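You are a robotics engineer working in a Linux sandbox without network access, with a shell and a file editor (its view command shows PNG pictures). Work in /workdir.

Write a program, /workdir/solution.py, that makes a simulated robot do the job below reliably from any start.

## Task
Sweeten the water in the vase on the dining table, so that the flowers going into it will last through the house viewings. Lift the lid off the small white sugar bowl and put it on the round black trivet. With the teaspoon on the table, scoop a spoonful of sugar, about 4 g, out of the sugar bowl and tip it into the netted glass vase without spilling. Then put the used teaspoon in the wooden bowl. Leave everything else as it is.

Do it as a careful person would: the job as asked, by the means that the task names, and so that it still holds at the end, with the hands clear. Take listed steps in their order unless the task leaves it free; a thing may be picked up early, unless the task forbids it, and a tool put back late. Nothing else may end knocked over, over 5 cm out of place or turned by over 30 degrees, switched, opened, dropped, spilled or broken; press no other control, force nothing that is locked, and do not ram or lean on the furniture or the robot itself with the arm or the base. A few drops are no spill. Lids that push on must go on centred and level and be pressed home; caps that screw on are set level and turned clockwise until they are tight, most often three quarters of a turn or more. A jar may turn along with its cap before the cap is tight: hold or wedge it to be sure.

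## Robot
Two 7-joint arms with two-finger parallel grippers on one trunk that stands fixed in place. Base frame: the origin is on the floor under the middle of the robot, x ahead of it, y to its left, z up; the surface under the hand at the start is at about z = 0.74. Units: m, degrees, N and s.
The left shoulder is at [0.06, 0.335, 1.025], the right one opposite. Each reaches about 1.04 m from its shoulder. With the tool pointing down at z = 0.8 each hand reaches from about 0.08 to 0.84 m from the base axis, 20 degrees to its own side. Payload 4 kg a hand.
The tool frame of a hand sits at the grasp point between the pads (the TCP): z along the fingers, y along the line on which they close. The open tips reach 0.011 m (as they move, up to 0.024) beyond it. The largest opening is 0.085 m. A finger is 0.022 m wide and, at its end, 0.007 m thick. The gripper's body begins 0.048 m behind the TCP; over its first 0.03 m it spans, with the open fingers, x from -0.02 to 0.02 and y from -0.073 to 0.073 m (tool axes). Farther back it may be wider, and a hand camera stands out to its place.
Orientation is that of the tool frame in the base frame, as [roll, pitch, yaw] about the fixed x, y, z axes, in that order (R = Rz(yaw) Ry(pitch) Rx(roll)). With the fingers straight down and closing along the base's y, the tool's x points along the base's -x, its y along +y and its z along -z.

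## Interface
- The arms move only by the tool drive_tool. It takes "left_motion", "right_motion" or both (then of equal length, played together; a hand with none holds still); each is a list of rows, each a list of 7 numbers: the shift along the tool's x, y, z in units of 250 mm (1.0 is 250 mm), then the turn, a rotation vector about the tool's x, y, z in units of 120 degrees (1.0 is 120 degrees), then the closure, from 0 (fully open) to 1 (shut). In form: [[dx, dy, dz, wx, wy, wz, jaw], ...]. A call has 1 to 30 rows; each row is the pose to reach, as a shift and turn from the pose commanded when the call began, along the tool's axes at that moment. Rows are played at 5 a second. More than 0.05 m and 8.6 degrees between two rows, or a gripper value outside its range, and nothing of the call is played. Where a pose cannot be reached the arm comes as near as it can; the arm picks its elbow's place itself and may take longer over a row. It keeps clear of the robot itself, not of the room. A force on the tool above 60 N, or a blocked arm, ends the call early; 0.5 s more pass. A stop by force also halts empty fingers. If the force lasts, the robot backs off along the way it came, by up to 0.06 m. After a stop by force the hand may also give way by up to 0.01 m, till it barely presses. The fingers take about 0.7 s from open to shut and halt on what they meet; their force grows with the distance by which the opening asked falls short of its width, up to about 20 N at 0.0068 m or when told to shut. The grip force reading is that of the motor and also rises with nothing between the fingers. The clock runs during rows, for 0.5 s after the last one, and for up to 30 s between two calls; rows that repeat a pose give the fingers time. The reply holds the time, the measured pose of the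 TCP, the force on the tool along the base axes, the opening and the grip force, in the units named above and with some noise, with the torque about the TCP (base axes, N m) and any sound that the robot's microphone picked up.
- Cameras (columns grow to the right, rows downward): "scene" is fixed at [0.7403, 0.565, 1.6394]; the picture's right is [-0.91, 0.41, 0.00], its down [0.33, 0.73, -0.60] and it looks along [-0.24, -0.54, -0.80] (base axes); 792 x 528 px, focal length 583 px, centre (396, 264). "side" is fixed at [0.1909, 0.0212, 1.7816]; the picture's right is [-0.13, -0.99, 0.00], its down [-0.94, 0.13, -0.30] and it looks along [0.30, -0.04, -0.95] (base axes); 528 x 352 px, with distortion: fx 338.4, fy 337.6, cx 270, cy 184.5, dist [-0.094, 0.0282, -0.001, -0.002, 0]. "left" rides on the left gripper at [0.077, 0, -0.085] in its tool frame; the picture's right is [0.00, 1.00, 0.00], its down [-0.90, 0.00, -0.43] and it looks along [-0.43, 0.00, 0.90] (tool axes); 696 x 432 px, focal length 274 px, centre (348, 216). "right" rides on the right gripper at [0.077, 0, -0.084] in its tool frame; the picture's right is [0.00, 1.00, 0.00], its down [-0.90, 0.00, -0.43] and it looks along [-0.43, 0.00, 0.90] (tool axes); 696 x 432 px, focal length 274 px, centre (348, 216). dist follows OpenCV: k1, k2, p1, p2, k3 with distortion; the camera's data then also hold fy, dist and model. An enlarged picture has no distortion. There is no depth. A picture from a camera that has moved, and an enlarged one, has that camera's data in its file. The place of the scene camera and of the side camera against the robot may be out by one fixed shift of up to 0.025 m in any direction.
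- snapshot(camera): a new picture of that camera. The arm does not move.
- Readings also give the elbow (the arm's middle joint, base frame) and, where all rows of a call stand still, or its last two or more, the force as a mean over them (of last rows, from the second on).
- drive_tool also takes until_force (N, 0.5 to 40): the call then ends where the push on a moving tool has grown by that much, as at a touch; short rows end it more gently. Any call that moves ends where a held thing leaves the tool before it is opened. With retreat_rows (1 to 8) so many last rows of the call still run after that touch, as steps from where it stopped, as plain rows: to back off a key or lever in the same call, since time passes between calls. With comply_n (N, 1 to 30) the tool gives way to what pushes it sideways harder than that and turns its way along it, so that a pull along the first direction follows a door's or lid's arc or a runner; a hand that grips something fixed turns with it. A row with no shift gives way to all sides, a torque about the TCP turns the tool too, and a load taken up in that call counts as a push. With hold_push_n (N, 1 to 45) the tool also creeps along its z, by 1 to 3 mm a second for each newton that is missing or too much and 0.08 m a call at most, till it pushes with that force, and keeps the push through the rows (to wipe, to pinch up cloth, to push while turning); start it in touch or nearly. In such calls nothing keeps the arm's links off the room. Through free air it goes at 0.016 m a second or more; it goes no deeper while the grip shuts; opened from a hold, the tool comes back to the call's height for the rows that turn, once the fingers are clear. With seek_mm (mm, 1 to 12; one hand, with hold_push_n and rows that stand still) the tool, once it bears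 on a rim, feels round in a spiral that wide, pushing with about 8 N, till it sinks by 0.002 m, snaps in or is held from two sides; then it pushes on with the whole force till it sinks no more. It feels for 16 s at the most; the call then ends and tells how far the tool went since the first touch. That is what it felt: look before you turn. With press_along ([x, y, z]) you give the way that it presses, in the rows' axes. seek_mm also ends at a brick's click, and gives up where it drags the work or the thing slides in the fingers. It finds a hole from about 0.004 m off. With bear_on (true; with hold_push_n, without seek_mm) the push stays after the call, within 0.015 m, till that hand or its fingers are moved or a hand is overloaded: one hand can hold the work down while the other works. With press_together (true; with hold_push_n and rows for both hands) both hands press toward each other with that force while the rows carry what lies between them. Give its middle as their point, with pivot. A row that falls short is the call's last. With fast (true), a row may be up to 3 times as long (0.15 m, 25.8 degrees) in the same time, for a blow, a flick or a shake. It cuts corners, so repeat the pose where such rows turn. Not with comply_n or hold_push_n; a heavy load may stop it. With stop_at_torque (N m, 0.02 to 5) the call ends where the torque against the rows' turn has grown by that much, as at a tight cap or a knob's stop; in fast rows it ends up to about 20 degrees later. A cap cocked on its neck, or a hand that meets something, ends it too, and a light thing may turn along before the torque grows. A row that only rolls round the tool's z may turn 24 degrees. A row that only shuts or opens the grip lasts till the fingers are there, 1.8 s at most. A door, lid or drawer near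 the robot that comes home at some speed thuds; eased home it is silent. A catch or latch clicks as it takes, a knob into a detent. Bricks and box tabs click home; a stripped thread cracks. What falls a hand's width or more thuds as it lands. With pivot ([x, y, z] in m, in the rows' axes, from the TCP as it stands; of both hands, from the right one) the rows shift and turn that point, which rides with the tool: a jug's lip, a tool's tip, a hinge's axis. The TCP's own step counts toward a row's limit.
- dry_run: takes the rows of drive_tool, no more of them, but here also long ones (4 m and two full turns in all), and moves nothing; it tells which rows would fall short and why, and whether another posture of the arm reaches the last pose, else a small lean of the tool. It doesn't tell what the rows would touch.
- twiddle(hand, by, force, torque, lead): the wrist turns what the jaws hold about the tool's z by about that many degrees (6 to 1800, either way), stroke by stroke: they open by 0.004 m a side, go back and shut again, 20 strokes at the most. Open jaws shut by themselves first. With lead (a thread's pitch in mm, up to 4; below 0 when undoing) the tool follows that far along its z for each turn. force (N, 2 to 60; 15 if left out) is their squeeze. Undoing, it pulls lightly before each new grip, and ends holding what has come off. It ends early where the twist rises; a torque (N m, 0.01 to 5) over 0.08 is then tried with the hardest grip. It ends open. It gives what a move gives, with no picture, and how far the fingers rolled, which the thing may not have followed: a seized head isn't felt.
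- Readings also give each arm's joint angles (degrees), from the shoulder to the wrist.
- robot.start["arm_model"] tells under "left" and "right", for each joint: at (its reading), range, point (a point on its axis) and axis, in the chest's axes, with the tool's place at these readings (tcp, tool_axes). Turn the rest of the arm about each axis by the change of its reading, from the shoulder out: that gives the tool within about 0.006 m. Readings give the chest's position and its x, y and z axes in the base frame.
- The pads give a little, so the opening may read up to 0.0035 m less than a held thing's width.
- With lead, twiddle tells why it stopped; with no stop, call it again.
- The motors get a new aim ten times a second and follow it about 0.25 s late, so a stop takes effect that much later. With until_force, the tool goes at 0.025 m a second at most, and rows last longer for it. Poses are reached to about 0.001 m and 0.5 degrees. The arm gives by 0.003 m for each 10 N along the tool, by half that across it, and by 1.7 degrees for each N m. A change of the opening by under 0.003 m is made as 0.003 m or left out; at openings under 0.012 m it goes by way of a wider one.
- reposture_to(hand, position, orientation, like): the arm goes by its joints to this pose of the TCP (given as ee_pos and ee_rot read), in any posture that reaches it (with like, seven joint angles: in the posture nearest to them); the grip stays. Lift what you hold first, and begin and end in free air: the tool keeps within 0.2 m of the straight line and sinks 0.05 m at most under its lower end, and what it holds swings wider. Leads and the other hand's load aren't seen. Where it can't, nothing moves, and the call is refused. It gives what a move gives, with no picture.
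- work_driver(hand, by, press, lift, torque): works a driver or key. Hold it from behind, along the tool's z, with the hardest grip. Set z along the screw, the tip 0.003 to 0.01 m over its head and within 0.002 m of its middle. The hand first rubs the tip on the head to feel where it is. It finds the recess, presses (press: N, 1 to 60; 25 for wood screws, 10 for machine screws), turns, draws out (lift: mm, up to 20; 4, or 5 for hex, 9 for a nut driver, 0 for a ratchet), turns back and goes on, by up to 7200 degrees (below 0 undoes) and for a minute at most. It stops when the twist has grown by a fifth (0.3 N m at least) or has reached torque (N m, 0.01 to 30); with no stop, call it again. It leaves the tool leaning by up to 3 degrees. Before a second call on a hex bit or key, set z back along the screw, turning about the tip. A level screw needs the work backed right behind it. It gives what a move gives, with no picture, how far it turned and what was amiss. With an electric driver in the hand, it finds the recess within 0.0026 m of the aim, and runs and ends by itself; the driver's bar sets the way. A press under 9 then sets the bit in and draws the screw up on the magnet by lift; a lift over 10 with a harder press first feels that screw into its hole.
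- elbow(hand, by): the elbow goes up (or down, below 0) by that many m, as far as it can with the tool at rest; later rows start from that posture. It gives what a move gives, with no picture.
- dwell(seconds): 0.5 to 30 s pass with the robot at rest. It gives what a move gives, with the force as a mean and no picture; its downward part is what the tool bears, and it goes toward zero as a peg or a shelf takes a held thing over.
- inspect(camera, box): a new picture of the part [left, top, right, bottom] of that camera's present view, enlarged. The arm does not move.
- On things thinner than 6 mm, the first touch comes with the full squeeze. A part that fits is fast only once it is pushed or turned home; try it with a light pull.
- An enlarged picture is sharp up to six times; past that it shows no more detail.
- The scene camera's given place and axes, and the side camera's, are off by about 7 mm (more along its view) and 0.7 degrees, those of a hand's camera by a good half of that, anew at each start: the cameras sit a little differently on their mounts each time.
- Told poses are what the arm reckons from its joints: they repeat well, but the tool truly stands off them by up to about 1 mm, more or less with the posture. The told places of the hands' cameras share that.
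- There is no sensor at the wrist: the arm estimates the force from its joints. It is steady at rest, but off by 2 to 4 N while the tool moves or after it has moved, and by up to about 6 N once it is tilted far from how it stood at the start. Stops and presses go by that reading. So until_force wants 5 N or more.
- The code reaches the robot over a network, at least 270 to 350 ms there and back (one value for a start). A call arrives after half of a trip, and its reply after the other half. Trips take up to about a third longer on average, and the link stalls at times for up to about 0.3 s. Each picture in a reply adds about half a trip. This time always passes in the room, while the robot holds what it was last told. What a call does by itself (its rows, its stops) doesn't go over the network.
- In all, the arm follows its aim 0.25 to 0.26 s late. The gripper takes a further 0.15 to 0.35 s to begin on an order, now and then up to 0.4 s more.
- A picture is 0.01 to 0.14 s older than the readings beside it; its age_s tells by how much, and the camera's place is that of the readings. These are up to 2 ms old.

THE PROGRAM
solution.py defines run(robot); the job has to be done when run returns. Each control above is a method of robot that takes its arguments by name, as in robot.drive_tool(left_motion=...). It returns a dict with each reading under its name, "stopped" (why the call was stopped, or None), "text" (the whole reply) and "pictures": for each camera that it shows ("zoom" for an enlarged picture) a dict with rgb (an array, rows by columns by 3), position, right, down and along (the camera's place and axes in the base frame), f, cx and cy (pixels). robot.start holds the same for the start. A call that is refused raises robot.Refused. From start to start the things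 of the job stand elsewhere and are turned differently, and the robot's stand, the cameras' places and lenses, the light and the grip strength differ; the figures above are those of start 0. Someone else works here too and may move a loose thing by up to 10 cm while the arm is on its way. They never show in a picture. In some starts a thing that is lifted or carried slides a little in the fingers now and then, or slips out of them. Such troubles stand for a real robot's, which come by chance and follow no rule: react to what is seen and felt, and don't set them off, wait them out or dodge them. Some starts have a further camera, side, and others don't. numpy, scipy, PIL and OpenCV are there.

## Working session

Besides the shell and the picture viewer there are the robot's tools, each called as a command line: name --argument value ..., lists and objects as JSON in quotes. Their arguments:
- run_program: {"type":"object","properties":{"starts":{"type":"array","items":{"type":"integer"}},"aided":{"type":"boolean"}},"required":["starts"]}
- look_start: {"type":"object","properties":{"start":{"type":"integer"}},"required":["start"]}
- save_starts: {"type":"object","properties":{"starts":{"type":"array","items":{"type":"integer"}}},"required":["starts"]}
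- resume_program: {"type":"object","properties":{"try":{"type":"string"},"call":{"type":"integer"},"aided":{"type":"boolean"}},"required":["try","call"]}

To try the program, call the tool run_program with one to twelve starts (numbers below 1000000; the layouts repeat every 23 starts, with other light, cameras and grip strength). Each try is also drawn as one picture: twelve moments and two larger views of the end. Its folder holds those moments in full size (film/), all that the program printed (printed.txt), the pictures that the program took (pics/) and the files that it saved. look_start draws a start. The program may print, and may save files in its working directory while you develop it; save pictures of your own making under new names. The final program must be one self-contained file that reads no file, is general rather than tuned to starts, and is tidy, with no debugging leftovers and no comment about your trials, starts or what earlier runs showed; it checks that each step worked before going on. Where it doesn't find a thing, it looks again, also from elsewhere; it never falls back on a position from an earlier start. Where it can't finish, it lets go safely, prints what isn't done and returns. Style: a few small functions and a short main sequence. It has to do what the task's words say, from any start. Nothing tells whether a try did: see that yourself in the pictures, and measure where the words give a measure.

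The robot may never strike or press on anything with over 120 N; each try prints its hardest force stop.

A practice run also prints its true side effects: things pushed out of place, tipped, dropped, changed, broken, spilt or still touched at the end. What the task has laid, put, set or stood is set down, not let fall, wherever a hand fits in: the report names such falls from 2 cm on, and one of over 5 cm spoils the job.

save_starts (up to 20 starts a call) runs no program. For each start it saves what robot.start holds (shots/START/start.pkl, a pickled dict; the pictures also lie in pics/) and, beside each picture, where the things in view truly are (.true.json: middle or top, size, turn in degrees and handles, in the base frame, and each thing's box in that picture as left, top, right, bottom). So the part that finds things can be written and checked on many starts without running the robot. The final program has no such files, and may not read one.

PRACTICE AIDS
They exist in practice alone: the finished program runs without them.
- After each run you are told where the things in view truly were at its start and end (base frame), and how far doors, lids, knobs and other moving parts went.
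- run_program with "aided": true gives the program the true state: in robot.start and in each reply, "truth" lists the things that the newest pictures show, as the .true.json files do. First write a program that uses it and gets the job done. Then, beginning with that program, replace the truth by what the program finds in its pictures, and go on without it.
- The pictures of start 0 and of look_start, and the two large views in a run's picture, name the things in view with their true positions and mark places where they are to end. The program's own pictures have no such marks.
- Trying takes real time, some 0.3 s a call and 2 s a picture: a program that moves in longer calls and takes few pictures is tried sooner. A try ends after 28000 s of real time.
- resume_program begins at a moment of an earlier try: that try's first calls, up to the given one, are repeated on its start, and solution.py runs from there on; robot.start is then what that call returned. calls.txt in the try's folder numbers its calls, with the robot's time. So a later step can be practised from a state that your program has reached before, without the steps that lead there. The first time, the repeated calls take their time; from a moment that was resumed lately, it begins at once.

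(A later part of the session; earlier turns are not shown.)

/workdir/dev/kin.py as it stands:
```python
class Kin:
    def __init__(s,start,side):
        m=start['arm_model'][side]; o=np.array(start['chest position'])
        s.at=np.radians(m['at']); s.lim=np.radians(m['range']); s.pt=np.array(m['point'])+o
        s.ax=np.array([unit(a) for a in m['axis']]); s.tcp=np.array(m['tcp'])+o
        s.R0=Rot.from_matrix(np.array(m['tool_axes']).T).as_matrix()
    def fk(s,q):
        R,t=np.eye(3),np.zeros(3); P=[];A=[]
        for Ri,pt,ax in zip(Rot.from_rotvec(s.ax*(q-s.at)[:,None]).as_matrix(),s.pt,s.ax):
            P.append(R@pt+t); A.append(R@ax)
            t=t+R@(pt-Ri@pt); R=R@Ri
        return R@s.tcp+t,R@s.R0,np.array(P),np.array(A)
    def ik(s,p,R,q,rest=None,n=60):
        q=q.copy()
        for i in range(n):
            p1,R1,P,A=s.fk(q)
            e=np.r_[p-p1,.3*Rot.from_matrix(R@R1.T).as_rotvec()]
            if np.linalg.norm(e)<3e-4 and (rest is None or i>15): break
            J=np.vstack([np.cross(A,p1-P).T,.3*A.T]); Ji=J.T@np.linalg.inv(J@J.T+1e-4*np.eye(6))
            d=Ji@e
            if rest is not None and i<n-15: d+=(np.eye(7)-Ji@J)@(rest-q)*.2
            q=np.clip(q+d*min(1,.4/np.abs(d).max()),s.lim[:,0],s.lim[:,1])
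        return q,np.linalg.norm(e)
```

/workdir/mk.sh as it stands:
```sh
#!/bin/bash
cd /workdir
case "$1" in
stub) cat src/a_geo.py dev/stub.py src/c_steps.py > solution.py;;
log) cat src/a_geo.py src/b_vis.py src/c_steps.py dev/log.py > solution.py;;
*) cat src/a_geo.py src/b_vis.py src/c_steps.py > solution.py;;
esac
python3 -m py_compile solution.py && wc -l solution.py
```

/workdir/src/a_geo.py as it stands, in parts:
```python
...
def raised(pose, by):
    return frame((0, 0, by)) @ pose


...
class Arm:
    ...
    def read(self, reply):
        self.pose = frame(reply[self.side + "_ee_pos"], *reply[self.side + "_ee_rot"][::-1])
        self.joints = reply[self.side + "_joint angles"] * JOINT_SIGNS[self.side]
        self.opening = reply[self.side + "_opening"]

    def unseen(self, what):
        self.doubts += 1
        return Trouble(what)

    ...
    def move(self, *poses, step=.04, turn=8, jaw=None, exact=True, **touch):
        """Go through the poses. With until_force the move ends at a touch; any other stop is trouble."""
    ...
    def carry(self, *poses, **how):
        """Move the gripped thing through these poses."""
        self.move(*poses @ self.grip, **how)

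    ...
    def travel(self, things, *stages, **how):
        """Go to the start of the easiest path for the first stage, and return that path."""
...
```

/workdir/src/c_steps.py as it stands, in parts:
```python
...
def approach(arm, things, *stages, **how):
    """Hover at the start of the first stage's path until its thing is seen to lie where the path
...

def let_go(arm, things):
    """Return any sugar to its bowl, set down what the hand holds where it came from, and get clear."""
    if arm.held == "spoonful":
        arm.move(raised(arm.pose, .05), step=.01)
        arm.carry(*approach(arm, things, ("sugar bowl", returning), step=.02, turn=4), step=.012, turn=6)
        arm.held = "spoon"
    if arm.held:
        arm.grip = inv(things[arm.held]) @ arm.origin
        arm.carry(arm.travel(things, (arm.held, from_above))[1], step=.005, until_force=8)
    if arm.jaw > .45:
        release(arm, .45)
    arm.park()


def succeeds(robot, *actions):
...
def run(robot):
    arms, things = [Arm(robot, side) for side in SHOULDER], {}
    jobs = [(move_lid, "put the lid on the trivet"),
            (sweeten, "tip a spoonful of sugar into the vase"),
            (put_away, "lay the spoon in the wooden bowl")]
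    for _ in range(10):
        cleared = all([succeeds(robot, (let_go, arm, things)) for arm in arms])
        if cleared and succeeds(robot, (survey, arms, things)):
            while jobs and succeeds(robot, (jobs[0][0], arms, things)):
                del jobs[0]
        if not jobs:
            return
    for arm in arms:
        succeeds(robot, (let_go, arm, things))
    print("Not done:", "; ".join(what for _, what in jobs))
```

```bash
cd /workdir; python3 - <<'E'
import re
p='src/a_geo.py'; s=open(p).read()
s=s.replace('''        self.doubts += 1
''','''        self.doubts = min(self.doubts + 1, 3)
''')
open(p,'w').write(s)
p='src/c_steps.py'; s=open(p).read()
old=s[s.index('def let_go(arm, things):'):s.index('    if arm.jaw > .45:')]
new='''def return_sugar(arm, things):
    """Tip a spoonful that can't go into the vase back into the sugar bowl."""
    if arm.held == "spoonful":
        arm.move(raised(arm.pose, .05), step=.01)
        arm.carry(*approach(arm, things, ("sugar bowl", returning), step=.02, turn=4), step=.012, turn=6)
        arm.held = "spoon"


def let_go(arm, things):
    """Set down what the hand holds where it came from, and get clear."""
    if arm.held:
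        name = "lid" if arm.held == "lid" else "spoon"
        arm.grip = inv(things[name]) @ arm.origin
        arm.carry(arm.travel(things, (name, from_above))[1], step=.005, until_force=8)
'''
s=s.replace(old,new)
s=s.replace('''        cleared = all([succeeds(robot, (let_go, arm, things)) for arm in arms])''','''        cleared = all([succeeds(robot, (return_sugar, arm, things), (let_go, arm, things)) for arm in arms])''')
s=s.replace('''    for arm in arms:
        succeeds(robot, (let_go, arm, things))
''','''    for arm in arms:
        succeeds(robot, (return_sugar, arm, things))
        succeeds(robot, (let_go, arm, things))
''')
open(p,'w').write(s)
E
./mk.sh; awk 'length>120' solution.py; cat dev/log.py; cat dev/inject_cam.py; sed -n 1,200p dev/sim.py
```

```text
801 solution.py


# ---- dev logging
import pickle, sys
import builtins
def print(*a):
    with open('log.txt', 'a') as f: builtins.print(*a, file=f)
    if str(a[0]).startswith(('Trouble', 'Not')): builtins.print(round(CLOCK[0]), *a)
np.set_printoptions(precision=1, suppress=True, linewidth=170)
NAMES = {"lid": "sugar bowl lid", "sugar bowl": "sugar bowl", "trivet": "trivet", "vase": "netted glass vase", "wooden bowl": "wooden bowl", "spoon": "teaspoon"}
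LIM, WORST = {}, [(999,), (9,)]
TRUTH, COUNT, ARMS, CLOCK = {}, [0], {}, [0]
def _true(name):
    t = TRUTH.get(NAMES[name])
    if t: return frame([*t["centre"][:2], TABLE], t["yaw"]) if name == "spoon" else frame([*t["centre"][:2], t["foot_top_z"][0]])
class _Spy:
    def __init__(self, robot): self._r = robot
    def __getattr__(self, k):
        f = getattr(self._r, k)
        if k in ("start", "Refused"): return f
        def call(**kw):
            r = f(**kw); CLOCK[0] = r.get("time", CLOCK[0])
            for t in r.get("truth", []): TRUTH[t["name"]] = t
            for sd in ("left", "right"):
                if sd + "_elbow" in r:
                    j = np.array(r[sd + "_joint angles"]); m = np.min([j - LIM[sd][:, 0], LIM[sd][:, 1] - j], 0); ez = r[sd + "_elbow"][2]
                    if m.min() < WORST[0][0] and CLOCK[0] > 60 and sys._getframe(2).f_code.co_name not in ('swing', 'park', 'look_around'): WORST[0] = (round(m.min()), sd, int(m.argmin()) + 1, round(CLOCK[0]))
                    if ez < WORST[1][0]: WORST[1] = (ez, sd, round(CLOCK[0]))
            if k in ("drive_tool", "reposture_to"):
                sd = kw.get("hand") or ("left" if "left_motion" in kw else "right"); P = frame(r[sd + "_ee_pos"], *r[sd + "_ee_rot"][::-1]); fr = sys._getframe(1); ch = []
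                while fr and fr.f_code.co_name != "run": ch.append(fr.f_code.co_name); fr = fr.f_back
                with open("joints.txt", "a") as fj: builtins.print(f"{CLOCK[0]:4.0f}", sd[0], np.round(np.array(r[sd + "_joint angles"]) * JOINT_SIGNS[sd]).astype(int), np.round(postures(sd, P)[0]).astype(int), "<".join(c for c in ch if c not in ("g", "move", "succeeds", "carry")), file=fj)
            if r.get("stopped") and "until_force" not in kw: print("   stopped:", r["stopped"])
            if k in ("snapshot", "inspect"):
                fr = sys._getframe(1)
                while fr.f_code.co_name == "look": fr = fr.f_back
                tag = {"look_around": "survey", "examine_spoon": "grip" if k == "inspect" else "held", "put_away": "laid"}.get(fr.f_code.co_name) or fr.f_locals.get("name", fr.f_code.co_name).replace(" ", "")
                a = ARMS[kw["camera"]]; p = dict(list(r["pictures"].values())[0]); p["rgb"] = cv2.imencode(".png", p["rgb"])[1]
                pickle.dump(dict(tag=tag, side=a.side, pic=p, pose=a.pose, grip=a.grip, held=a.held, opening=a.opening, truth=dict(TRUTH), corr=a.correction), open(f"v{COUNT[0]:03d}_{tag}.pkl", "wb")); COUNT[0] += 1
            return r
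        return call
def _wrap(name, after):
    f = globals()[name]
    def g(*a, **k):
        r = f(*a, **k); after(r, *a); return r
    globals()[name] = g
_S = {}
_wrap("search", lambda r, v, n, near, reach: (_S.update(fit=r[0]), reach[0] > .5 and print(f"  seek {n} z{near[2,3]:.3f} {r[0]:.2f}", np.round(r[1][:2, 3], 3).tolist(), round(bearing(r[1][:3, 0])), "err", _true(n) is not None and round(apart(r[1], _true(n)) * 1000)), reach[0] < .5 and r[0] < FIT_NEARBY[n] and print("  unseen", n, round(r[0], 2))))
_wrap("refine", lambda r, v, n, p, sl, *a: (_S.update(ref=r[0]), sys._getframe(3).f_code.co_name == "put_away" and print(f"  laid fit {r[0]:.2f}", offset(p, r[1]) * np.repeat([1000, 1], 3))))
_wrap("calibrate", lambda r, v: print("  calib", offset(np.eye(4), r) * np.repeat([1000, 10], 3)))
def _loc(r, arm, n, things):
    e = offset(_true(n), things[n]) * np.repeat([1000, 1], 3) if _true(n) is not None else np.zeros(6)
    print(f"{CLOCK[0]:4.0f} {arm.side} {n} {_S['fit']:.2f}/{_S['ref']:.2f}", np.round(things[n][:2, 3], 3).tolist(), "hd", round(bearing(arm.pose[:3, 0])), "ease", round(_S.get('ease', 9), 2), "err", e[[0, 1, 5]])
_wrap("locate", _loc)
def _exam(r, arm):
    G = frame((-.025, 0, .005), 0, -11); S = arm.pose @ inv(arm.grip); o = offset(S @ G, arm.pose @ inv(HANDLE_GRIP) @ G) * np.repeat([1000, 1], 3); t = TRUTH.get("teaspoon"); e = ""
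    if t: e = (S[:3, :3].T @ (placed(S, np.array([0, 0, .007])) - t["centre"]) * 1000, round(np.degrees(np.arccos(S[2, 2])) - t["tilt"], 1))
    print(f"{CLOCK[0]:4.0f}   held {_S['ref']:.2f} slid {o[0]:.1f} dip {-o[4]:.1f} fill {r:.2f} open {arm.opening*1000:.1f}", *e)
_wrap("examine_spoon", _exam)
_wrap("refine", lambda r, v, n, *a: sys._getframe(2).f_code.co_name == "<genexpr>" and print(f"  side? {n} {r[0]:.2f}", TRUTH.get("teaspoon", {}).get("tilt")))
_wrap("turn_spoon", lambda r, a, t, h: print("  turned to", np.round(h[:2, 3], 3).tolist(), round(bearing(h[:3, 0]))))
_easiest = Arm.easiest
def _e2(self, *a, **k):
    r = _easiest(self, *a, **k); _S["ease"] = r[0]; return r
Arm.easiest = _e2
_init = Arm.__init__
def _init2(self, robot, side): _init(self, robot, side); ARMS[side] = self
Arm.__init__ = _init2
_run = run
def run(robot):
    for sd in ("left", "right"): LIM[sd] = np.array([(-175,175),(-126,126),(-175,175),(2,145),(-175,175),(-117,117),(-175,175)])
    _run(_Spy(robot)); print("end", CLOCK[0], WORST)

# made-up camera faults, chosen by the start's layout; start 176 keeps its own
class _Bad:
    def __init__(self, robot, side, f): self._r, self._s, self._f = robot, side, f; self.Refused = robot.Refused; self.start = self._spoil(robot.start, side)
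    def _spoil(self, r, cam):
        for k, p in r.get("pictures", {}).items():
            if cam == self._s and k in (cam, "zoom"): p["rgb"] = np.clip(self._f(p["rgb"].astype(float)), 0, 255).astype(np.uint8)
        return r
    def __getattr__(self, k): return lambda **kw: self._spoil(getattr(self._r, k)(**kw), kw.get("camera"))
_run2 = run
def run(robot):
    s = [t for t in robot.start["truth"] if t["name"] == "teaspoon"][0]["yaw"]
    blown, dark, warm = (lambda i: i * 2.1), (lambda i: i * .5), (lambda i: i * (1.1, .95, .68))
    case = {-132: None, -51: ("right", blown), 122: ("right", blown), -64: ("left", blown), -110: ("right", dark), -40: ("right", warm)}[min((-132, -51, 122, -64, -110, -40), key=lambda y: abs(y - s))]
    _run2(_Bad(robot, *case) if case else robot)
"""kinematic stand-in: python3 dev/sim.py [-v] [-j jitter] [-i inject] layouts..."""
import sys,pickle,os,time,warnings; warnings.filterwarnings('ignore'); sys.path.insert(0,'/workdir'); os.chdir('/workdir')
os.environ['OMP_NUM_THREADS']=os.environ['OPENBLAS_NUM_THREADS']='1'
from tab import truth
SRC=os.environ.get('SRC','src')
exec(open(SRC+'/a_geo.py').read()+open(SRC+'/c_steps.py').read())
Rot=Rotation; unit=lambda a:np.array(a)/norm(a)
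exec(open('dev/kin.py').read())
np.set_printoptions(linewidth=170,suppress=True,precision=2)
NAMES = {"lid": "sugar bowl lid", "sugar bowl": "sugar bowl", "trivet": "trivet", "vase": "netted glass vase", "wooden bowl": "wooden bowl", "spoon": "teaspoon"}
LAM=float(os.environ.get('LAM',1e-4)); WT=float(os.environ.get('WT',.3))
def ik(k,P,q,n=12):
    q=q.copy()
    for i in range(n):
        p1,R1,Q,A=k.fk(q); e=np.r_[P[:3,3]-p1,WT*Rot.from_matrix(P[:3,:3]@R1.T).as_rotvec()]
        if norm(e)<5e-4: break
        J=np.vstack([np.cross(A,p1-Q).T,WT*A.T]); d=J.T@np.linalg.solve(J@J.T+LAM*np.eye(6),e)
        lock=(q+d<k.lim[:,0])|(q+d>k.lim[:,1])
        if lock.any(): J=J*~lock; d=J.T@np.linalg.solve(J@J.T+LAM*np.eye(6),e)+d*lock
        q=np.clip(q+d*min(1,.2/np.abs(d).max()),k.lim[:,0],k.lim[:,1])
    return q,norm(e)
_easiest=Arm.easiest
def _e2(self,things,*st,**k):
    t0=time.process_time(); r=_easiest(self,things,*st,**k); name=st[0][0]
    if not k: self.robot.worst['cpu']=round(self.robot.worst.get('cpu',0)+time.process_time()-t0,1)
    if sys._getframe(1).f_code.co_name=='travel':
        self.robot.worst['ease']=min(self.robot.worst.get('ease',(9,)),(round(float(r.ease),2),name))
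        if self.robot.v: sys.stdout.write(f"   ease {name} {r.ease:.2f} at {things[name][:2,3]} hd {bearing(r.path[0][:3,0]):.0f} ahead {self.ahead(things[name]):.0f} swing {r.joints is not self.joints} z {r.route[:,2,3]} hds {[round(bearing(p[:3,0])) for p in r.route[1:4]]} cpu {time.process_time()-t0:.1f}\n")
    return r
Arm.easiest=_e2
class Fake:
    class Refused(Exception): pass
    def __init__(s,n,verbose):
        s.start=pickle.load(open(f'shots/{n}/start.pkl','rb')); s.k={sd:Kin(s.start,sd) for sd in SHOULDER}; s.q={sd:s.k[sd].at.copy() for sd in SHOULDER}
        s.jaw={sd:0 for sd in SHOULDER}; s.v=verbose; s.worst={}; s.swings=0
    def pose(s,sd,q=None):
        p,R,_,_=s.k[sd].fk(s.q[sd] if q is None else q); P=np.eye(4); P[:3,:3]=R; P[:3,3]=p; return P
    def where(s):
        fr=sys._getframe(1); ch=[]
        while fr and fr.f_code.co_name!='run': ch.append(fr.f_code.co_name); fr=fr.f_back
        return [c for c in ch if c not in ('where','play','reply','track','drive_tool','reposture_to','move','carry','succeeds')]
    def track(s,sd):
        k,q=s.k[sd],s.q[sd]; m=np.degrees(np.minimum(q-k.lim[:,0],k.lim[:,1]-q)); ez=k.fk(q)[2][3,2]
        ch=s.where()
        if 'swing' in ch or not any(c in ch for c in('move_lid','sweeten','put_away','approach','travel')): return
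        if m.min()<s.worst.get('m',(999,))[0]: s.worst['m']=(round(m.min()),int(m.argmin())+1,'<'.join(ch[:3]))
        if ez<s.worst.get('e',(9,))[0]: s.worst['e']=(round(float(ez),2),'<'.join(ch[:3]))
    def reply(s,sd):
        P=s.pose(sd); ch=s.where()
        if s.v and not {'fingers','look_around'}&set(ch): print(sd[0],np.round(np.degrees(s.q[sd])*JOINT_SIGNS[sd]).astype(int),np.round(postures(sd,P)[0]).astype(int),'<'.join(ch))
        return {sd+'_ee_pos':P[:3,3],sd+'_ee_rot':Rot.from_matrix(P[:3,:3]).as_euler('xyz',degrees=True),sd+'_opening':.02 if 'move_lid' in ch else .008,'stopped':None,sd+'_joint angles':np.degrees(s.q[sd]),sd+'_elbow':s.k[sd].fk(s.q[sd])[2][3]}
    def play(s,kw,real):
        sd='left' if 'left_motion' in kw else 'right'; P=s.pose(sd); q=s.q[sd]; worst=0
        for pose in between([P]+[P@to_pose(np.array(r[:6])*np.repeat([.25,120],3)) for r in kw[sd+'_motion']],.03,5):
            q,e=ik(s.k[sd],pose,q); worst=max(worst,e)
            if real: s.q[sd]=q; s.track(sd)
        return sd,worst
    def drive_tool(s,**kw):
        sd,e=s.play(kw,True); e*='swing' not in s.where(); s.worst['err']=max(s.worst.get('err',0),round(e*1000)); return s.reply(sd)
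    def dry_run(s,**kw):
        sd,e=s.play(kw,False); return {'text':'every row is in reach' if e<.003 else sd+' hand would fall short'}
    def reposture_to(s,hand,position,orientation,like):
        k=s.k[hand]; P=frame(position,*orientation[::-1]); like=np.radians(like); s.swings+=1
        a=np.radians(postures(hand,P)[0]); b=a.copy(); b[5]*=-1; b[[4,6]]=(b[[4,6]]+2*np.pi)%(2*np.pi)-np.pi
        c=[ik(k,P,np.clip(x,k.lim[:,0],k.lim[:,1]),40) for x in (a*JOINT_SIGNS[hand],b*JOINT_SIGNS[hand],like)]; c=[q for q,e in c if e<2e-3]
        if not c: raise s.Refused('no posture')
        s.q[hand]=min(c,key=lambda q:norm(q-like)); s.track(hand); return s.reply(hand)
def simulate(n,verbose=False,jit=0,inject=(),seed=0):
    T=truth(n); rng=np.random.default_rng([n,seed]); G=globals(); inject=list(inject)
    W={k:frame([*T[v]['centre'][:2],TABLE+.058*(k=='lid')],T[v]['yaw']*(k=='spoon')) for k,v in NAMES.items()}
    if jit:
        for _ in range(999):
            V={k:frame(np.r_[rng.uniform(-jit,jit,2)*(1,.999),0])@p@frame(yaw=rng.uniform(-180,180)*(k=='spoon')) for k,p in W.items() if k!='lid'}
            if all(apart(V[a],V[b])>SIZE.get(a,(.07,))[0]+SIZE.get(b,(.07,))[0]+.04 for a in V for b in V if a<b): break
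        W={**V,'lid':raised(V['sugar bowl'],.058)}
    def survey(arms,things):
        for k in W: things.setdefault(k,W[k])
    def locate(arm,name,things):
        if name in inject and arm.held: inject.remove(name); raise Trouble('inj')
        arm.robot.loaded=name=='sugar bowl'; arm.robot.looks=0
    def examine_spoon(arm):
        arm.robot.looks+=1; arm.grip=frame((rng.uniform(-.003,.003),0,0),0,rng.uniform(-4,2))@HANDLE_GRIP if jit else HANDLE_GRIP
        if arm.robot.loaded and arm.robot.looks==2 and 'short' in inject: inject.remove('short'); return .5
        return 1 if arm.robot.loaded or arm.robot.looks==1 else 0
    tr=[]
    G.update(survey=survey,locate=locate,examine_spoon=examine_spoon,lies_upturned=lambda *a:'up' in inject and not inject.remove('up'),refine=lambda *a:(1,a[2]),look=lambda a:None,print=lambda *a:(tr.append(' '.join(map(str,a))) if str(a[0]).startswith(('Trouble','Not')) else __builtins__.print(*a) if hasattr(__builtins__,'print') else __builtins__['print'](*a)))
    r=Fake(n,verbose); run(r); return r.worst,[t for t in tr if 'inj' not in t and 'came up' not in t and 'upside' not in t],r.swings
def job(a): return a,simulate(*a)
if __name__=='__main__':
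    import argparse,multiprocessing as mp
    ap=argparse.ArgumentParser(); ap.add_argument('-v',action='store_true'); ap.add_argument('-j',type=float,default=0); ap.add_argument('-i',default=''); ap.add_argument('-n',type=int,default=1); ap.add_argument('-s',type=int,default=0); ap.add_argument('-a',action='store_true'); ap.add_argument('L',type=int,nargs='*'); A=ap.parse_args()
    jobs=[(n,A.v,A.j,A.i.split(',') if A.i else (),sd) for sd in range(A.s,A.s+A.n) for n in A.L or range(23)]; M=[];bad=0
    with mp.Pool(1 if A.v else 2) as p:
        for a,(w,tr,sw) in p.imap(job,jobs):
            M.append((w['m'][0],w['e'][0],w['ease'][0],sw)); bad+=bool(tr)
            if A.a or A.v or tr or w['m'][0]<8 or w['e'][0]<1.05 or w['err']>4: sys.stdout.write(f'{a[0]}/{a[4]} {w} {tr[:2]} {len(tr)} {tr[-1][:8] if tr else ""}\n'); sys.stdout.flush()
    M=np.array(M); sys.stdout.write(f'n {len(M)} troubled {bad} margin pct {np.percentile(M[:,0],[0,10,50])} elbow {np.percentile(M[:,1],[0,10,50])} ease {np.percentile(M[:,2],[0,10,50])} parks {M[:,3].mean():.2f}\n')
```

```bash
cd /workdir; (timeout 280 python3 dev/sim.py; timeout 280 python3 dev/sim.py -i up,short,vase 0 2 4 6 9 13 20 21) 2>&1 | tail -20; ls runs | tail -8
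```

```text
n 23 troubled 0 margin pct [11.  20.2 25. ] elbow [1.13 1.14 1.17] ease [0.4  0.55 0.73] parks 5.35
0/0 {'err': 0, 'cpu': 36.2, 'ease': (-0.18, 'spoon'), 'm': (0, 7, 'pinch_handle<take_spoon<sweeten'), 'e': (1.04, 'release<take_spoon<sweeten')} [] 0 
4/0 {'cpu': 15.3, 'ease': (0.28, 'clear place'), 'm': (13, 6, 'release<take_spoon<sweeten'), 'e': (1.02, 'take_spoon<sweeten'), 'err': 0} [] 0 
6/0 {'err': 0, 'cpu': 32.2, 'ease': (-0.74, 'clear place'), 'm': (5, 4, 'travel<take_spoon<sweeten'), 'e': (1.02, 'take_spoon<sweeten')} [] 0 
13/0 {'cpu': 26.9, 'ease': (0.28, 'clear place'), 'm': (13, 6, 'release<take_spoon<sweeten'), 'e': (1.02, 'take_spoon<sweeten'), 'err': 0} [] 0 
n 8 troubled 0 margin pct [ 0.   3.5 13.5] elbow [1.02 1.02 1.05] ease [-0.74 -0.35  0.28] parks 14.00
055_start183
056_start176
058_start12
058_start176
058_start18
058_start2
058_start4
058_start6
```

```bash
cd /workdir; ./mk.sh log; cat dev/inject_cam.py >> solution.py; python3 -m py_compile solution.py; cat runs/058_start4/printed.txt | head -30; cat runs/058_start6/printed.txt | head -30
```

```text
873 solution.py
169 Trouble: nowhere to be seen: vase
396 Trouble: the spoon slipped out
564 Trouble: nowhere to be seen: vase
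721 Trouble: nowhere to be seen: vase
880 Trouble: nowhere to be seen: vase
1037 Trouble: nowhere to be seen: vase
1288 Trouble: the vase is not in sight
1538 Trouble: the vase is not in sight
1547 Trouble: the sugar bowl is not in sight
1562 Trouble: the sugar bowl is not in sight
1568 Trouble: the sugar bowl is not in sight
1568 Not done: tip a spoonful of sugar into the vase; lay the spoon in the wooden bowl
155 Trouble: the fingers missed the spoon
282 Trouble: out of reach: spoon, sugar bowl, vase, wooden bowl
435 Trouble: the vase is not in sight
631 Trouble: the vase is not in sight
706 Trouble: out of reach: spoon, sugar bowl, vase, wooden bowl
778 Trouble: out of reach: spoon, sugar bowl, vase, wooden bowl
851 Trouble: out of reach: spoon, sugar bowl, vase, wooden bowl
924 Trouble: out of reach: spoon, sugar bowl, vase, wooden bowl
997 Trouble: out of reach: spoon, sugar bowl, vase, wooden bowl
1070 Trouble: out of reach: spoon, sugar bowl, vase, wooden bowl
1102 Not done: tip a spoonful of sugar into the vase; lay the spoon in the wooden bowl
```

run_program --starts '[4,6]' --aided true

```text
start 4: the program ran to its end; ended at 1892 s after 619 calls; force stops 0; side effects: none; picture: runs/059_start4/film.png
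truly, at the start (base frame, m): sugar bowl lid middle [0.63, -0.25, 0.816], turned -90.0 degrees; trivet middle [0.62, 0.02, 0.749], turned -90.0 degrees; teaspoon middle [0.658, -0.596, 0.747], turned 122.0 degrees; sugar bowl middle [0.63, -0.25, 0.772], turned -90.0 degrees; netted glass vase middle [1.034, -0.275, 0.839], turned 45.0 degrees; wooden bowl middle [0.336, -0.16, 0.798], turned -113.0 degrees; checked place mat middle [0.361, -0.166, 0.741], its own corners [[0.212, 0.061, 0.742], [0.214, -0.381, 0.742], [0.506, -0.388, 0.742], [0.505, 0.054, 0.742]], 100% lying open
truly, at the end (base frame, m): sugar bowl lid middle [0.622, 0.02, 0.776], turned -74.0 degrees; trivet middle [0.62, 0.02, 0.749], turned -90.0 degrees; teaspoon middle [0.632, -0.529, 0.747], turned 58.0 degrees; sugar bowl middle [0.63, -0.25, 0.772], turned -90.0 degrees; netted glass vase middle [1.034, -0.275, 0.839], turned 45.0 degrees; wooden bowl middle [0.336, -0.16, 0.798], turned -113.0 degrees
167 Trouble: nowhere to be seen: vase
387 Trouble: the fingers missed the spoon
555 Trouble: nowhere to be seen: vase
712 Trouble: nowhere to be seen: vase
870 Trouble: nowhere to be seen: vase
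1025 Trouble: nowhere to be seen: vase
1276 Trouble: the vase is not in sight
1526 Trouble: the spoon slipped out
1692 Trouble: nowhere to be seen: vase
1880 Trouble: the spoon slipped out
1892 Not done: tip a spoonful of sugar into the vase; lay the spoon in the wooden bowl

start 6: the program ran to its end; ended at 303 s after 122 calls; force stops 0; side effects: spilled 4 ml or g; something was spilt; picture: runs/059_start6/film.png
truly, at the start (base frame, m): sugar bowl lid middle [0.73, 0.05, 0.816], turned -90.0 degrees; trivet middle [0.72, 0.32, 0.749], turned -90.0 degrees; teaspoon middle [0.472, -0.302, 0.747], turned -64.0 degrees; sugar bowl middle [0.73, 0.05, 0.772], turned -90.0 degrees; netted glass vase middle [0.896, 0.054, 0.839], turned -44.0 degrees; wooden bowl middle [0.441, -0.064, 0.798], turned -47.0 degrees; checked place mat middle [0.461, 0.134, 0.741], its own corners [[0.312, 0.361, 0.742], [0.314, -0.081, 0.742], [0.606, -0.088, 0.742], [0.605, 0.354, 0.742]], 100% lying open
truly, at the end (base frame, m): sugar bowl lid middle [0.72, 0.319, 0.776], turned -69.0 degrees; trivet middle [0.72, 0.32, 0.749], turned -90.0 degrees; teaspoon middle [0.705, -0.217, 0.747], turned -61.0 degrees; sugar bowl middle [0.73, 0.05, 0.772], turned -90.0 degrees; netted glass vase middle [0.896, 0.054, 0.839], turned -44.0 degrees; wooden bowl middle [0.441, -0.064, 0.798], turned -47.0 degrees
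221 Trouble: the vase is not in sight
227 Trouble: the sugar bowl is not in sight
237 Trouble: the sugar bowl is not in sight
243 Trouble: the sugar bowl is not in sight
249 Trouble: the sugar bowl is not in sight
255 Trouble: the sugar bowl is not in sight
261 Trouble: the sugar bowl is not in sight
266 Trouble: the sugar bowl is not in sight
272 Trouble: the sugar bowl is not in sight
278 Trouble: the sugar bowl is not in sight
283 Trouble: the sugar bowl is not in sight
303 Not done: tip a spoonful of sugar into the vase; lay the spoon in the wooden bowl
```

```bash
cd /workdir; ./mk.sh; mkdir -p dev/src_v8; cp src/*.py dev/src_v8/; grep -n -i "truth\|pickle\|open(" solution.py; cat dev/verify.py
```

```text
801 solution.py
import sys,glob,cv2,numpy as np; sys.path.insert(0,'/workdir/dev'); from mont import mont
ims=[]
for r in sorted(glob.glob('/workdir/runs/'+sys.argv[1])):
    z=sorted(glob.glob(r+'/pics/*_zoom.png')); allp=sorted(glob.glob(r+'/pics/*.png'))
    n=int(z[-2].split('/')[-1][:3]); wide=glob.glob(f'{r}/pics/{n-1:03d}_*.png')[0]
    for k,f in enumerate([z[-3],z[-2],wide,allp[-1]]):
        i=cv2.imread(f)
        if k==2: i=i[20:280,140:556]
        if k==3: i=i[60:380,92:604]
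        i=cv2.resize(i,(240,150),interpolation=cv2.INTER_AREA)
        if k==0: cv2.putText(i,r.split('start')[-1],(4,20),0,.7,(0,255,255),2)
        ims.append(i)
mont(ims,'/workdir/m.png',8,1)
```

run_program --starts '[230,231,232,233,234,235,236,237,238,239,240,241]'

```text
start 230: the program ran to its end; ended at 261 s after 91 calls; force stops 0; side effects: none; picture: runs/060_start230/film.png
truly, at the start (base frame, m): sugar bowl lid middle [0.68, 0.0, 0.816], turned -90.0 degrees; trivet middle [0.67, 0.27, 0.749], turned -90.0 degrees; teaspoon middle [0.401, -0.253, 0.747], turned 1.0 degrees; sugar bowl middle [0.68, 0.0, 0.772], turned -90.0 degrees; netted glass vase middle [0.819, -0.003, 0.839], turned -174.0 degrees; wooden bowl middle [0.398, 0.125, 0.798], turned 171.0 degrees; checked place mat middle [0.411, 0.084, 0.741], its own corners [[0.263, 0.311, 0.742], [0.264, -0.131, 0.742], [0.556, -0.138, 0.742], [0.555, 0.304, 0.742]], 100% lying open
truly, at the end (base frame, m): sugar bowl lid middle [0.67, 0.271, 0.776], turned -27.0 degrees; trivet middle [0.67, 0.27, 0.749], turned -90.0 degrees; teaspoon middle [0.404, 0.14, 0.789], turned -112.0 degrees; sugar bowl middle [0.68, 0.0, 0.772], turned -90.0 degrees; netted glass vase middle [0.819, -0.003, 0.839], turned -174.0 degrees; wooden bowl middle [0.398, 0.125, 0.798], turned 171.0 degrees

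start 231: the program ran to its end; ended at 239 s after 90 calls; force stops 0; side effects: none; picture: runs/060_start231/film.png
truly, at the start (base frame, m): sugar bowl lid middle [0.63, -0.05, 0.816], turned -90.0 degrees; trivet middle [0.62, 0.22, 0.749], turned -90.0 degrees; teaspoon middle [0.486, -0.387, 0.747], turned 20.0 degrees; sugar bowl middle [0.63, -0.05, 0.772], turned -90.0 degrees; netted glass vase middle [0.785, -0.055, 0.839], turned 6.0 degrees; wooden bowl middle [0.4, -0.116, 0.798], turned 70.0 degrees; checked place mat middle [0.361, 0.034, 0.741], its own corners [[0.213, 0.261, 0.742], [0.214, -0.181, 0.742], [0.506, -0.188, 0.742], [0.505, 0.254, 0.742]], 100% lying open; salt shaker middle [0.45, 0.4, 0.784], turned -90.0 degrees
truly, at the end (base frame, m): sugar bowl lid middle [0.621, 0.22, 0.776], turned -47.0 degrees; trivet middle [0.62, 0.22, 0.749], turned -90.0 degrees; teaspoon middle [0.406, -0.13, 0.79], turned 114.0 degrees; sugar bowl middle [0.63, -0.05, 0.772], turned -90.0 degrees; netted glass vase middle [0.785, -0.055, 0.839], turned 6.0 degrees; wooden bowl middle [0.4, -0.116, 0.798], turned 70.0 degrees

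start 232: the program ran to its end; ended at 1027 s after 269 calls; force stops 0; side effects: none; picture: runs/060_start232/film.png
truly, at the start (base frame, m): sugar bowl lid middle [0.63, -0.05, 0.816], turned -90.0 degrees; trivet middle [0.62, 0.22, 0.749], turned -90.0 degrees; teaspoon middle [0.373, -0.421, 0.747], turned -110.0 degrees; sugar bowl middle [0.63, -0.05, 0.772], turned -90.0 degrees; netted glass vase middle [0.894, -0.101, 0.839], turned 21.0 degrees; wooden bowl middle [0.331, 0.044, 0.798], turned 141.0 degrees; checked place mat middle [0.361, 0.034, 0.741], its own corners [[0.213, 0.261, 0.742], [0.214, -0.181, 0.742], [0.506, -0.188, 0.742], [0.505, 0.254, 0.742]], 100% lying open; salt shaker middle [0.45, 0.4, 0.784], turned -90.0 degrees
truly, at the end (base frame, m): sugar bowl lid middle [0.62, 0.218, 0.776], turned -58.0 degrees; trivet middle [0.62, 0.22, 0.749], turned -90.0 degrees; teaspoon middle [0.275, -0.379, 0.747], turned -86.0 degrees; sugar bowl middle [0.63, -0.05, 0.772], turned -90.0 degrees; netted glass vase middle [0.894, -0.101, 0.839], turned 21.0 degrees; wooden bowl middle [0.331, 0.044, 0.798], turned 141.0 degrees
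Trouble: the fingers missed the spoon
Trouble: the arm fell short of its aim
Trouble: the arm fell short of its aim
Trouble: the arm fell short of its aim
Trouble: the arm fell short of its aim
Trouble: the arm fell short of its aim
Trouble: the arm fell short of its aim
Trouble: the arm fell short of its aim
Trouble: the arm fell short of its aim
Trouble: the arm fell short of its aim
Not done: tip a spoonful of sugar into the vase; lay the spoon in the wooden bowl

start 233: the program ran to its end; ended at 251 s after 91 calls; force stops 0; side effects: none; picture: runs/060_start233/film.png
truly, at the start (base frame, m): sugar bowl lid middle [0.63, -0.05, 0.816], turned -90.0 degrees; trivet middle [0.62, 0.22, 0.749], turned -90.0 degrees; teaspoon middle [0.542, -0.159, 0.747], turned -99.0 degrees; sugar bowl middle [0.63, -0.05, 0.772], turned -90.0 degrees; netted glass vase middle [0.872, -0.061, 0.839], turned -155.0 degrees; wooden bowl middle [0.374, -0.023, 0.798], turned 94.0 degrees; checked place mat middle [0.361, 0.034, 0.741], its own corners [[0.213, 0.261, 0.742], [0.214, -0.181, 0.742], [0.506, -0.188, 0.742], [0.505, 0.254, 0.742]], 100% lying open; salt shaker middle [0.45, 0.4, 0.784], turned -90.0 degrees
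truly, at the end (base frame, m): sugar bowl lid middle [0.621, 0.219, 0.776], turned -57.0 degrees; trivet middle [0.62, 0.22, 0.749], turned -90.0 degrees; teaspoon middle [0.384, -0.036, 0.789], turned 118.0 degrees; sugar bowl middle [0.63, -0.05, 0.772], turned -90.0 degrees; netted glass vase middle [0.872, -0.061, 0.839], turned -155.0 degrees; wooden bowl middle [0.374, -0.023, 0.798], turned 94.0 degrees

start 234: the program ran to its end; ended at 355 s after 126 calls; force stops 0; side effects: none; picture: runs/060_start234/film.png
truly, at the start (base frame, m): sugar bowl lid middle [0.63, -0.25, 0.816], turned -90.0 degrees; trivet middle [0.62, 0.02, 0.749], turned -90.0 degrees; teaspoon middle [0.658, -0.596, 0.747], turned 122.0 degrees; sugar bowl middle [0.63, -0.25, 0.772], turned -90.0 degrees; netted glass vase middle [1.034, -0.275, 0.839], turned 45.0 degrees; wooden bowl middle [0.336, -0.16, 0.798], turned -113.0 degrees; salt shaker middle [0.45, 0.2, 0.784], turned -90.0 degrees; checked place mat middle [0.361, -0.166, 0.741], its own corners [[0.212, 0.061, 0.742], [0.214, -0.381, 0.742], [0.506, -0.388, 0.742], [0.505, 0.054, 0.742]], 100% lying open
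truly, at the end (base frame, m): sugar bowl lid middle [0.62, 0.019, 0.776], turned -70.0 degrees; trivet middle [0.62, 0.02, 0.749], turned -90.0 degrees; teaspoon middle [0.345, -0.173, 0.791], turned 134.0 degrees; sugar bowl middle [0.63, -0.25, 0.772], turned -90.0 degrees; netted glass vase middle [1.034, -0.275, 0.839], turned 45.0 degrees; wooden bowl middle [0.336, -0.16, 0.798], turned -113.0 degrees
Trouble: the spoon slipped out

start 235: the program ran to its end; ended at 244 s after 90 calls; force stops 0; side effects: none; picture: runs/060_start235/film.png
truly, at the start (base frame, m): sugar bowl lid middle [0.68, -0.1, 0.816], turned -90.0 degrees; trivet middle [0.67, 0.17, 0.749], turned -90.0 degrees; teaspoon middle [0.456, -0.466, 0.747], turned 60.0 degrees; sugar bowl middle [0.68, -0.1, 0.772], turned -90.0 degrees; netted glass vase middle [0.923, -0.112, 0.839], turned 59.0 degrees; wooden bowl middle [0.444, -0.213, 0.798], turned 136.0 degrees; checked place mat middle [0.411, -0.016, 0.741], its own corners [[0.263, 0.211, 0.742], [0.264, -0.231, 0.742], [0.556, -0.238, 0.742], [0.555, 0.204, 0.742]], 100% lying open; salt shaker middle [0.5, 0.35, 0.784], turned -90.0 degrees
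truly, at the end (base frame, m): sugar bowl lid middle [0.671, 0.169, 0.776], turned -70.0 degrees; trivet middle [0.67, 0.17, 0.749], turned -90.0 degrees; teaspoon middle [0.446, -0.229, 0.792], turned 97.0 degrees; sugar bowl middle [0.68, -0.1, 0.772], turned -90.0 degrees; netted glass vase middle [0.923, -0.112, 0.839], turned 59.0 degrees; wooden bowl middle [0.444, -0.213, 0.798], turned 136.0 degrees

start 236: the program ran to its end; ended at 343 s after 115 calls; force stops 0; side effects: none; picture: runs/060_start236/film.png
truly, at the start (base frame, m): sugar bowl lid middle [0.73, 0.05, 0.816], turned -90.0 degrees; trivet middle [0.72, 0.32, 0.749], turned -90.0 degrees; teaspoon middle [0.472, -0.302, 0.747], turned -64.0 degrees; sugar bowl middle [0.73, 0.05, 0.772], turned -90.0 degrees; netted glass vase middle [0.896, 0.054, 0.839], turned -44.0 degrees; wooden bowl middle [0.441, -0.064, 0.798], turned -47.0 degrees; checked place mat middle [0.461, 0.134, 0.741], its own corners [[0.313, 0.361, 0.742], [0.314, -0.081, 0.742], [0.606, -0.088, 0.742], [0.605, 0.354, 0.742]], 100% lying open; salt shaker middle [0.55, 0.5, 0.784], turned -90.0 degrees
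truly, at the end (base frame, m): sugar bowl lid middle [0.721, 0.319, 0.776], turned -69.0 degrees; trivet middle [0.72, 0.32, 0.749], turned -90.0 degrees; teaspoon middle [0.426, -0.06, 0.79], turned -23.0 degrees; sugar bowl middle [0.73, 0.05, 0.772], turned -90.0 degrees; netted glass vase middle [0.896, 0.054, 0.839], turned -44.0 degrees; wooden bowl middle [0.441, -0.064, 0.798], turned -47.0 degrees
Trouble: the spoon is not in sight

start 237: the program ran to its end; ended at 693 s after 220 calls; force stops 0; side effects: none; picture: runs/060_start237/film.png
truly, at the start (base frame, m): sugar bowl lid middle [0.63, -0.05, 0.816], turned -90.0 degrees; trivet middle [0.62, 0.22, 0.749], turned -90.0 degrees; teaspoon middle [0.555, -0.433, 0.747], turned -156.0 degrees; sugar bowl middle [0.63, -0.05, 0.772], turned -90.0 degrees; netted glass vase middle [0.86, -0.076, 0.839], turned -118.0 degrees; wooden bowl middle [0.33, 0.084, 0.798], turned -178.0 degrees; salt shaker middle [0.45, 0.4, 0.784], turned -90.0 degrees; checked place mat middle [0.361, 0.034, 0.741], its own corners [[0.213, 0.261, 0.742], [0.214, -0.181, 0.742], [0.506, -0.188, 0.742], [0.505, 0.254, 0.742]], 100% lying open
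truly, at the end (base frame, m): sugar bowl lid middle [0.62, 0.219, 0.776], turned -57.0 degrees; trivet middle [0.62, 0.22, 0.749], turned -90.0 degrees; teaspoon middle [0.337, 0.069, 0.79], turned 102.0 degrees; sugar bowl middle [0.63, -0.05, 0.772], turned -90.0 degrees; netted glass vase middle [0.86, -0.076, 0.839], turned -118.0 degrees; wooden bowl middle [0.33, 0.084, 0.798], turned -178.0 degrees
Trouble: the spoon slipped out
Trouble: the spoon slipped out
Trouble: the spoon slipped out
Trouble: the spoon slipped out

start 238: the program ran to its end; ended at 368 s after 124 calls; force stops 0; side effects: none; picture: runs/060_start238/film.png
truly, at the start (base frame, m): sugar bowl lid middle [0.63, 0.0, 0.816], turned -90.0 degrees; trivet middle [0.62, 0.27, 0.749], turned -90.0 degrees; teaspoon middle [0.67, -0.201, 0.747], turned -101.0 degrees; sugar bowl middle [0.63, 0.0, 0.772], turned -90.0 degrees; netted glass vase middle [0.859, -0.049, 0.839], turned -13.0 degrees; wooden bowl middle [0.311, -0.117, 0.799], turned 6.0 degrees; checked place mat middle [0.361, 0.084, 0.741], its own corners [[0.213, 0.311, 0.742], [0.214, -0.131, 0.742], [0.506, -0.138, 0.742], [0.505, 0.304, 0.742]], 100% lying open; salt shaker middle [0.45, 0.45, 0.784], turned -90.0 degrees
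truly, at the end (base frame, m): sugar bowl lid middle [0.62, 0.269, 0.776], turned -41.0 degrees; trivet middle [0.62, 0.27, 0.749], turned -90.0 degrees; teaspoon middle [0.324, -0.127, 0.791], turned 133.0 degrees; sugar bowl middle [0.63, 0.0, 0.772], turned -90.0 degrees; netted glass vase middle [0.859, -0.049, 0.839], turned -13.0 degrees; wooden bowl middle [0.311, -0.118, 0.799], turned 6.0 degrees
Trouble: the spoon slipped out

start 239: the program ran to its end; ended at 554 s after 186 calls; force stops 0; side effects: none; picture: runs/060_start239/film.png
truly, at the start (base frame, m): sugar bowl lid middle [0.63, -0.1, 0.816], turned -90.0 degrees; trivet middle [0.62, 0.17, 0.749], turned -90.0 degrees; teaspoon middle [0.493, -0.299, 0.747], turned -174.0 degrees; sugar bowl middle [0.63, -0.1, 0.772], turned -90.0 degrees; netted glass vase middle [0.826, -0.163, 0.839], turned 89.0 degrees; wooden bowl middle [0.329, -0.042, 0.798], turned 10.0 degrees; checked place mat middle [0.361, -0.016, 0.741], its own corners [[0.213, 0.211, 0.742], [0.214, -0.231, 0.742], [0.506, -0.238, 0.742], [0.505, 0.204, 0.742]], 100% lying open; salt shaker middle [0.45, 0.35, 0.784], turned -90.0 degrees
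truly, at the end (base frame, m): sugar bowl lid middle [0.619, 0.17, 0.776], turned -66.0 degrees; trivet middle [0.62, 0.17, 0.749], turned -90.0 degrees; teaspoon middle [0.341, -0.058, 0.794], turned 128.0 degrees; sugar bowl middle [0.63, -0.1, 0.772], turned -90.0 degrees; netted glass vase middle [0.826, -0.163, 0.839], turned 89.0 degrees; wooden bowl middle [0.329, -0.042, 0.798], turned 10.0 degrees
Trouble: the spoon slipped out
Trouble: the spoon slipped out
Trouble: the spoon slipped out

start 240: the program ran to its end; ended at 259 s after 91 calls; force stops 0; side effects: none; picture: runs/060_start240/film.png
truly, at the start (base frame, m): sugar bowl lid middle [0.68, -0.1, 0.816], turned -90.0 degrees; trivet middle [0.67, 0.17, 0.749], turned -90.0 degrees; teaspoon middle [0.682, -0.443, 0.747], turned 11.0 degrees; sugar bowl middle [0.68, -0.1, 0.772], turned -90.0 degrees; netted glass vase middle [0.951, -0.132, 0.839], turned -44.0 degrees; wooden bowl middle [0.419, -0.175, 0.798], turned 177.0 degrees; checked place mat middle [0.411, -0.016, 0.741], its own corners [[0.262, 0.211, 0.742], [0.264, -0.231, 0.742], [0.556, -0.238, 0.742], [0.555, 0.204, 0.742]], 100% lying open
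truly, at the end (base frame, m): sugar bowl lid middle [0.67, 0.169, 0.776], turned -70.0 degrees; trivet middle [0.67, 0.17, 0.749], turned -90.0 degrees; teaspoon middle [0.411, -0.161, 0.79], turned -64.0 degrees; sugar bowl middle [0.68, -0.1, 0.772], turned -90.0 degrees; netted glass vase middle [0.951, -0.132, 0.839], turned -44.0 degrees; wooden bowl middle [0.419, -0.175, 0.798], turned 177.0 degrees

start 241: the program ran to its end; ended at 244 s after 90 calls; force stops 0; side effects: none; picture: runs/060_start241/film.png
truly, at the start (base frame, m): sugar bowl lid middle [0.63, -0.25, 0.816], turned -90.0 degrees; trivet middle [0.62, 0.02, 0.749], turned -90.0 degrees; teaspoon middle [0.624, -0.418, 0.747], turned -11.0 degrees; sugar bowl middle [0.63, -0.25, 0.772], turned -90.0 degrees; netted glass vase middle [1.031, -0.27, 0.839], turned 44.0 degrees; wooden bowl middle [0.341, -0.113, 0.798], turned -71.0 degrees; salt shaker middle [0.45, 0.2, 0.784], turned -90.0 degrees; checked place mat middle [0.361, -0.166, 0.741], its own corners [[0.212, 0.061, 0.742], [0.214, -0.381, 0.742], [0.506, -0.388, 0.742], [0.505, 0.054, 0.742]], 100% lying open
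truly, at the end (base frame, m): sugar bowl lid middle [0.62, 0.02, 0.776], turned -66.0 degrees; trivet middle [0.62, 0.02, 0.749], turned -90.0 degrees; teaspoon middle [0.35, -0.126, 0.789], turned 137.0 degrees; sugar bowl middle [0.63, -0.25, 0.772], turned -90.0 degrees; netted glass vase middle [1.031, -0.27, 0.839], turned 44.0 degrees; wooden bowl middle [0.341, -0.113, 0.798], turned -71.0 degrees
```

```bash
cd /workdir; ls runs/060_start232 runs/060_start232/pics | head -120; sed -n 1,125p runs/060_start232/calls.txt | cut -c1-220
```

```text
runs/060_start232:
calls.txt
film
film.png
pics
printed.txt
solution.py

runs/060_start232/pics:
000_left.json
000_left.png
000_right.json
000_right.png
000_scene.json
000_scene.png
000_side.json
000_side.png
008_left.json
008_left.png
010_left.json
010_left.png
013_left.json
013_left.png
018_right.json
018_right.png
020_right.json
020_right.png
023_right.json
023_right.png
028_left.json
028_left.png
034_left.json
034_left.png
040_left.json
040_left.png
042_left.json
042_left.png
048_right.json
048_right.png
067_left.json
067_left.png
069_left.json
069_left.png
071_left.json
071_left.png
076_right.json
076_right.png
079_right.json
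079_right.png
081_right.json
081_right.png
086_right.json
086_right.png
098_left.json
098_left.png
100_left.json
100_left.png
102_left.json
102_left.png
107_right.json
107_right.png
109_right.json
109_right.png
111_right.json
111_right.png
116_right.json
116_right.png
127_left.json
127_left.png
129_left.json
129_left.png
131_left.json
131_left.png
136_right.json
136_right.png
138_right.json
138_right.png
140_right.json
140_right.png
145_right.json
145_right.png
155_left.json
155_left.png
157_left.json
157_left.png
159_left.json
159_left.png
163_right.json
163_right.png
165_right.json
165_right.png
168_right.json
168_right.png
172_right.json
172_right.png
183_left.json
183_left.png
185_left.json
185_left.png
187_left.json
187_left.png
191_right.json
191_right.png
193_right.json
193_right.png
195_right.json
195_right.png
200_right.json
200_right.png
209_left.json
209_left.png
211_left.json
211_left.png
214_left.json
214_left.png
218_right.json
218_right.png
220_right.json
220_right.png
222_right.json
1 7.2 s reposture_to
2 15.5 s reposture_to
3 22.9 s reposture_to
4 24.0 s drive_tool
5 24.3 s snapshot
6 27.6 s drive_tool
7 27.9 s snapshot
8 31.8 s drive_tool
9 32.1 s snapshot
10 36.4 s reposture_to
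11 43.4 s reposture_to
12 44.4 s drive_tool
13 44.8 s snapshot
14 48.0 s drive_tool
15 48.3 s snapshot
16 51.8 s drive_tool
17 52.1 s snapshot
18 58.7 s reposture_to
19 94.4 s drive_tool
20 94.8 s snapshot
21 98.3 s drive_tool
22 100.5 s drive_tool
23 102.0 s drive_tool
24 105.2 s drive_tool
25 105.5 s snapshot
26 107.4 s drive_tool
27 109.8 s drive_tool
28 111.3 s drive_tool
29 112.9 s drive_tool
30 113.3 s snapshot
31 114.5 s snapshot
32 118.3 s drive_tool
33 121.6 s reposture_to
34 132.0 s drive_tool
35 132.3 s snapshot
36 134.8 s drive_tool
37 136.3 s drive_tool
38 138.9 s drive_tool
39 139.9 s drive_tool
40 141.4 s drive_tool
41 142.8 s drive_tool
42 144.3 s drive_tool
43 145.3 s reposture_to
44 146.9 s drive_tool
45 148.6 s drive_tool
46 150.9 s drive_tool
47 158.0 s reposture_to
48 165.3 s reposture_to
49 166.9 s drive_tool
50 167.3 s snapshot
51 170.5 s drive_tool
52 170.8 s snapshot
53 174.1 s drive_tool
54 174.4 s snapshot
55 178.6 s reposture_to
56 183.8 s reposture_to
57 185.3 s drive_tool
58 185.7 s snapshot
59 188.9 s drive_tool
60 189.2 s snapshot
61 192.7 s drive_tool
62 193.1 s snapshot
63 199.6 s reposture_to
64 234.0 s drive_tool
65 234.4 s snapshot
66 240.2 s drive_tool
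67 241.3 s drive_tool
68 242.3 s reposture_to
69 244.0 s drive_tool
70 245.6 s drive_tool
71 247.8 s drive_tool
72 256.9 s reposture_to
73 264.9 s reposture_to
74 265.9 s drive_tool
75 266.2 s snapshot
76 269.4 s drive_tool
77 269.8 s snapshot
78 273.2 s drive_tool
79 273.6 s snapshot
80 277.8 s reposture_to
81 282.9 s reposture_to
82 284.4 s drive_tool
83 284.8 s snapshot
84 288.0 s drive_tool
85 288.3 s snapshot
86 291.6 s drive_tool
87 291.9 s snapshot
88 298.5 s reposture_to
89 332.9 s drive_tool
90 333.4 s snapshot
91 339.1 s drive_tool
92 340.1 s drive_tool
93 341.2 s reposture_to
94 343.2 s drive_tool
95 344.8 s drive_tool
96 347.1 s drive_tool
97 356.0 s reposture_to
98 363.3 s reposture_to
99 364.3 s drive_tool
100 364.7 s snapshot
101 367.9 s drive_tool
102 368.2 s snapshot
103 371.6 s drive_tool
104 371.9 s snapshot
105 376.2 s reposture_to
106 381.3 s reposture_to
107 382.8 s drive_tool
108 383.2 s snapshot
109 386.7 s drive_tool
110 387.0 s snapshot
111 390.4 s drive_tool
112 390.8 s snapshot
113 397.3 s reposture_to
114 431.6 s drive_tool
115 431.9 s snapshot
116 435.4 s drive_tool
117 436.4 s reposture_to
118 438.2 s drive_tool
119 440.0 s drive_tool
120 442.1 s drive_tool
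121 450.4 s reposture_to
122 457.6 s reposture_to
123 458.6 s drive_tool
124 458.9 s snapshot
125 462.1 s drive_tool
```

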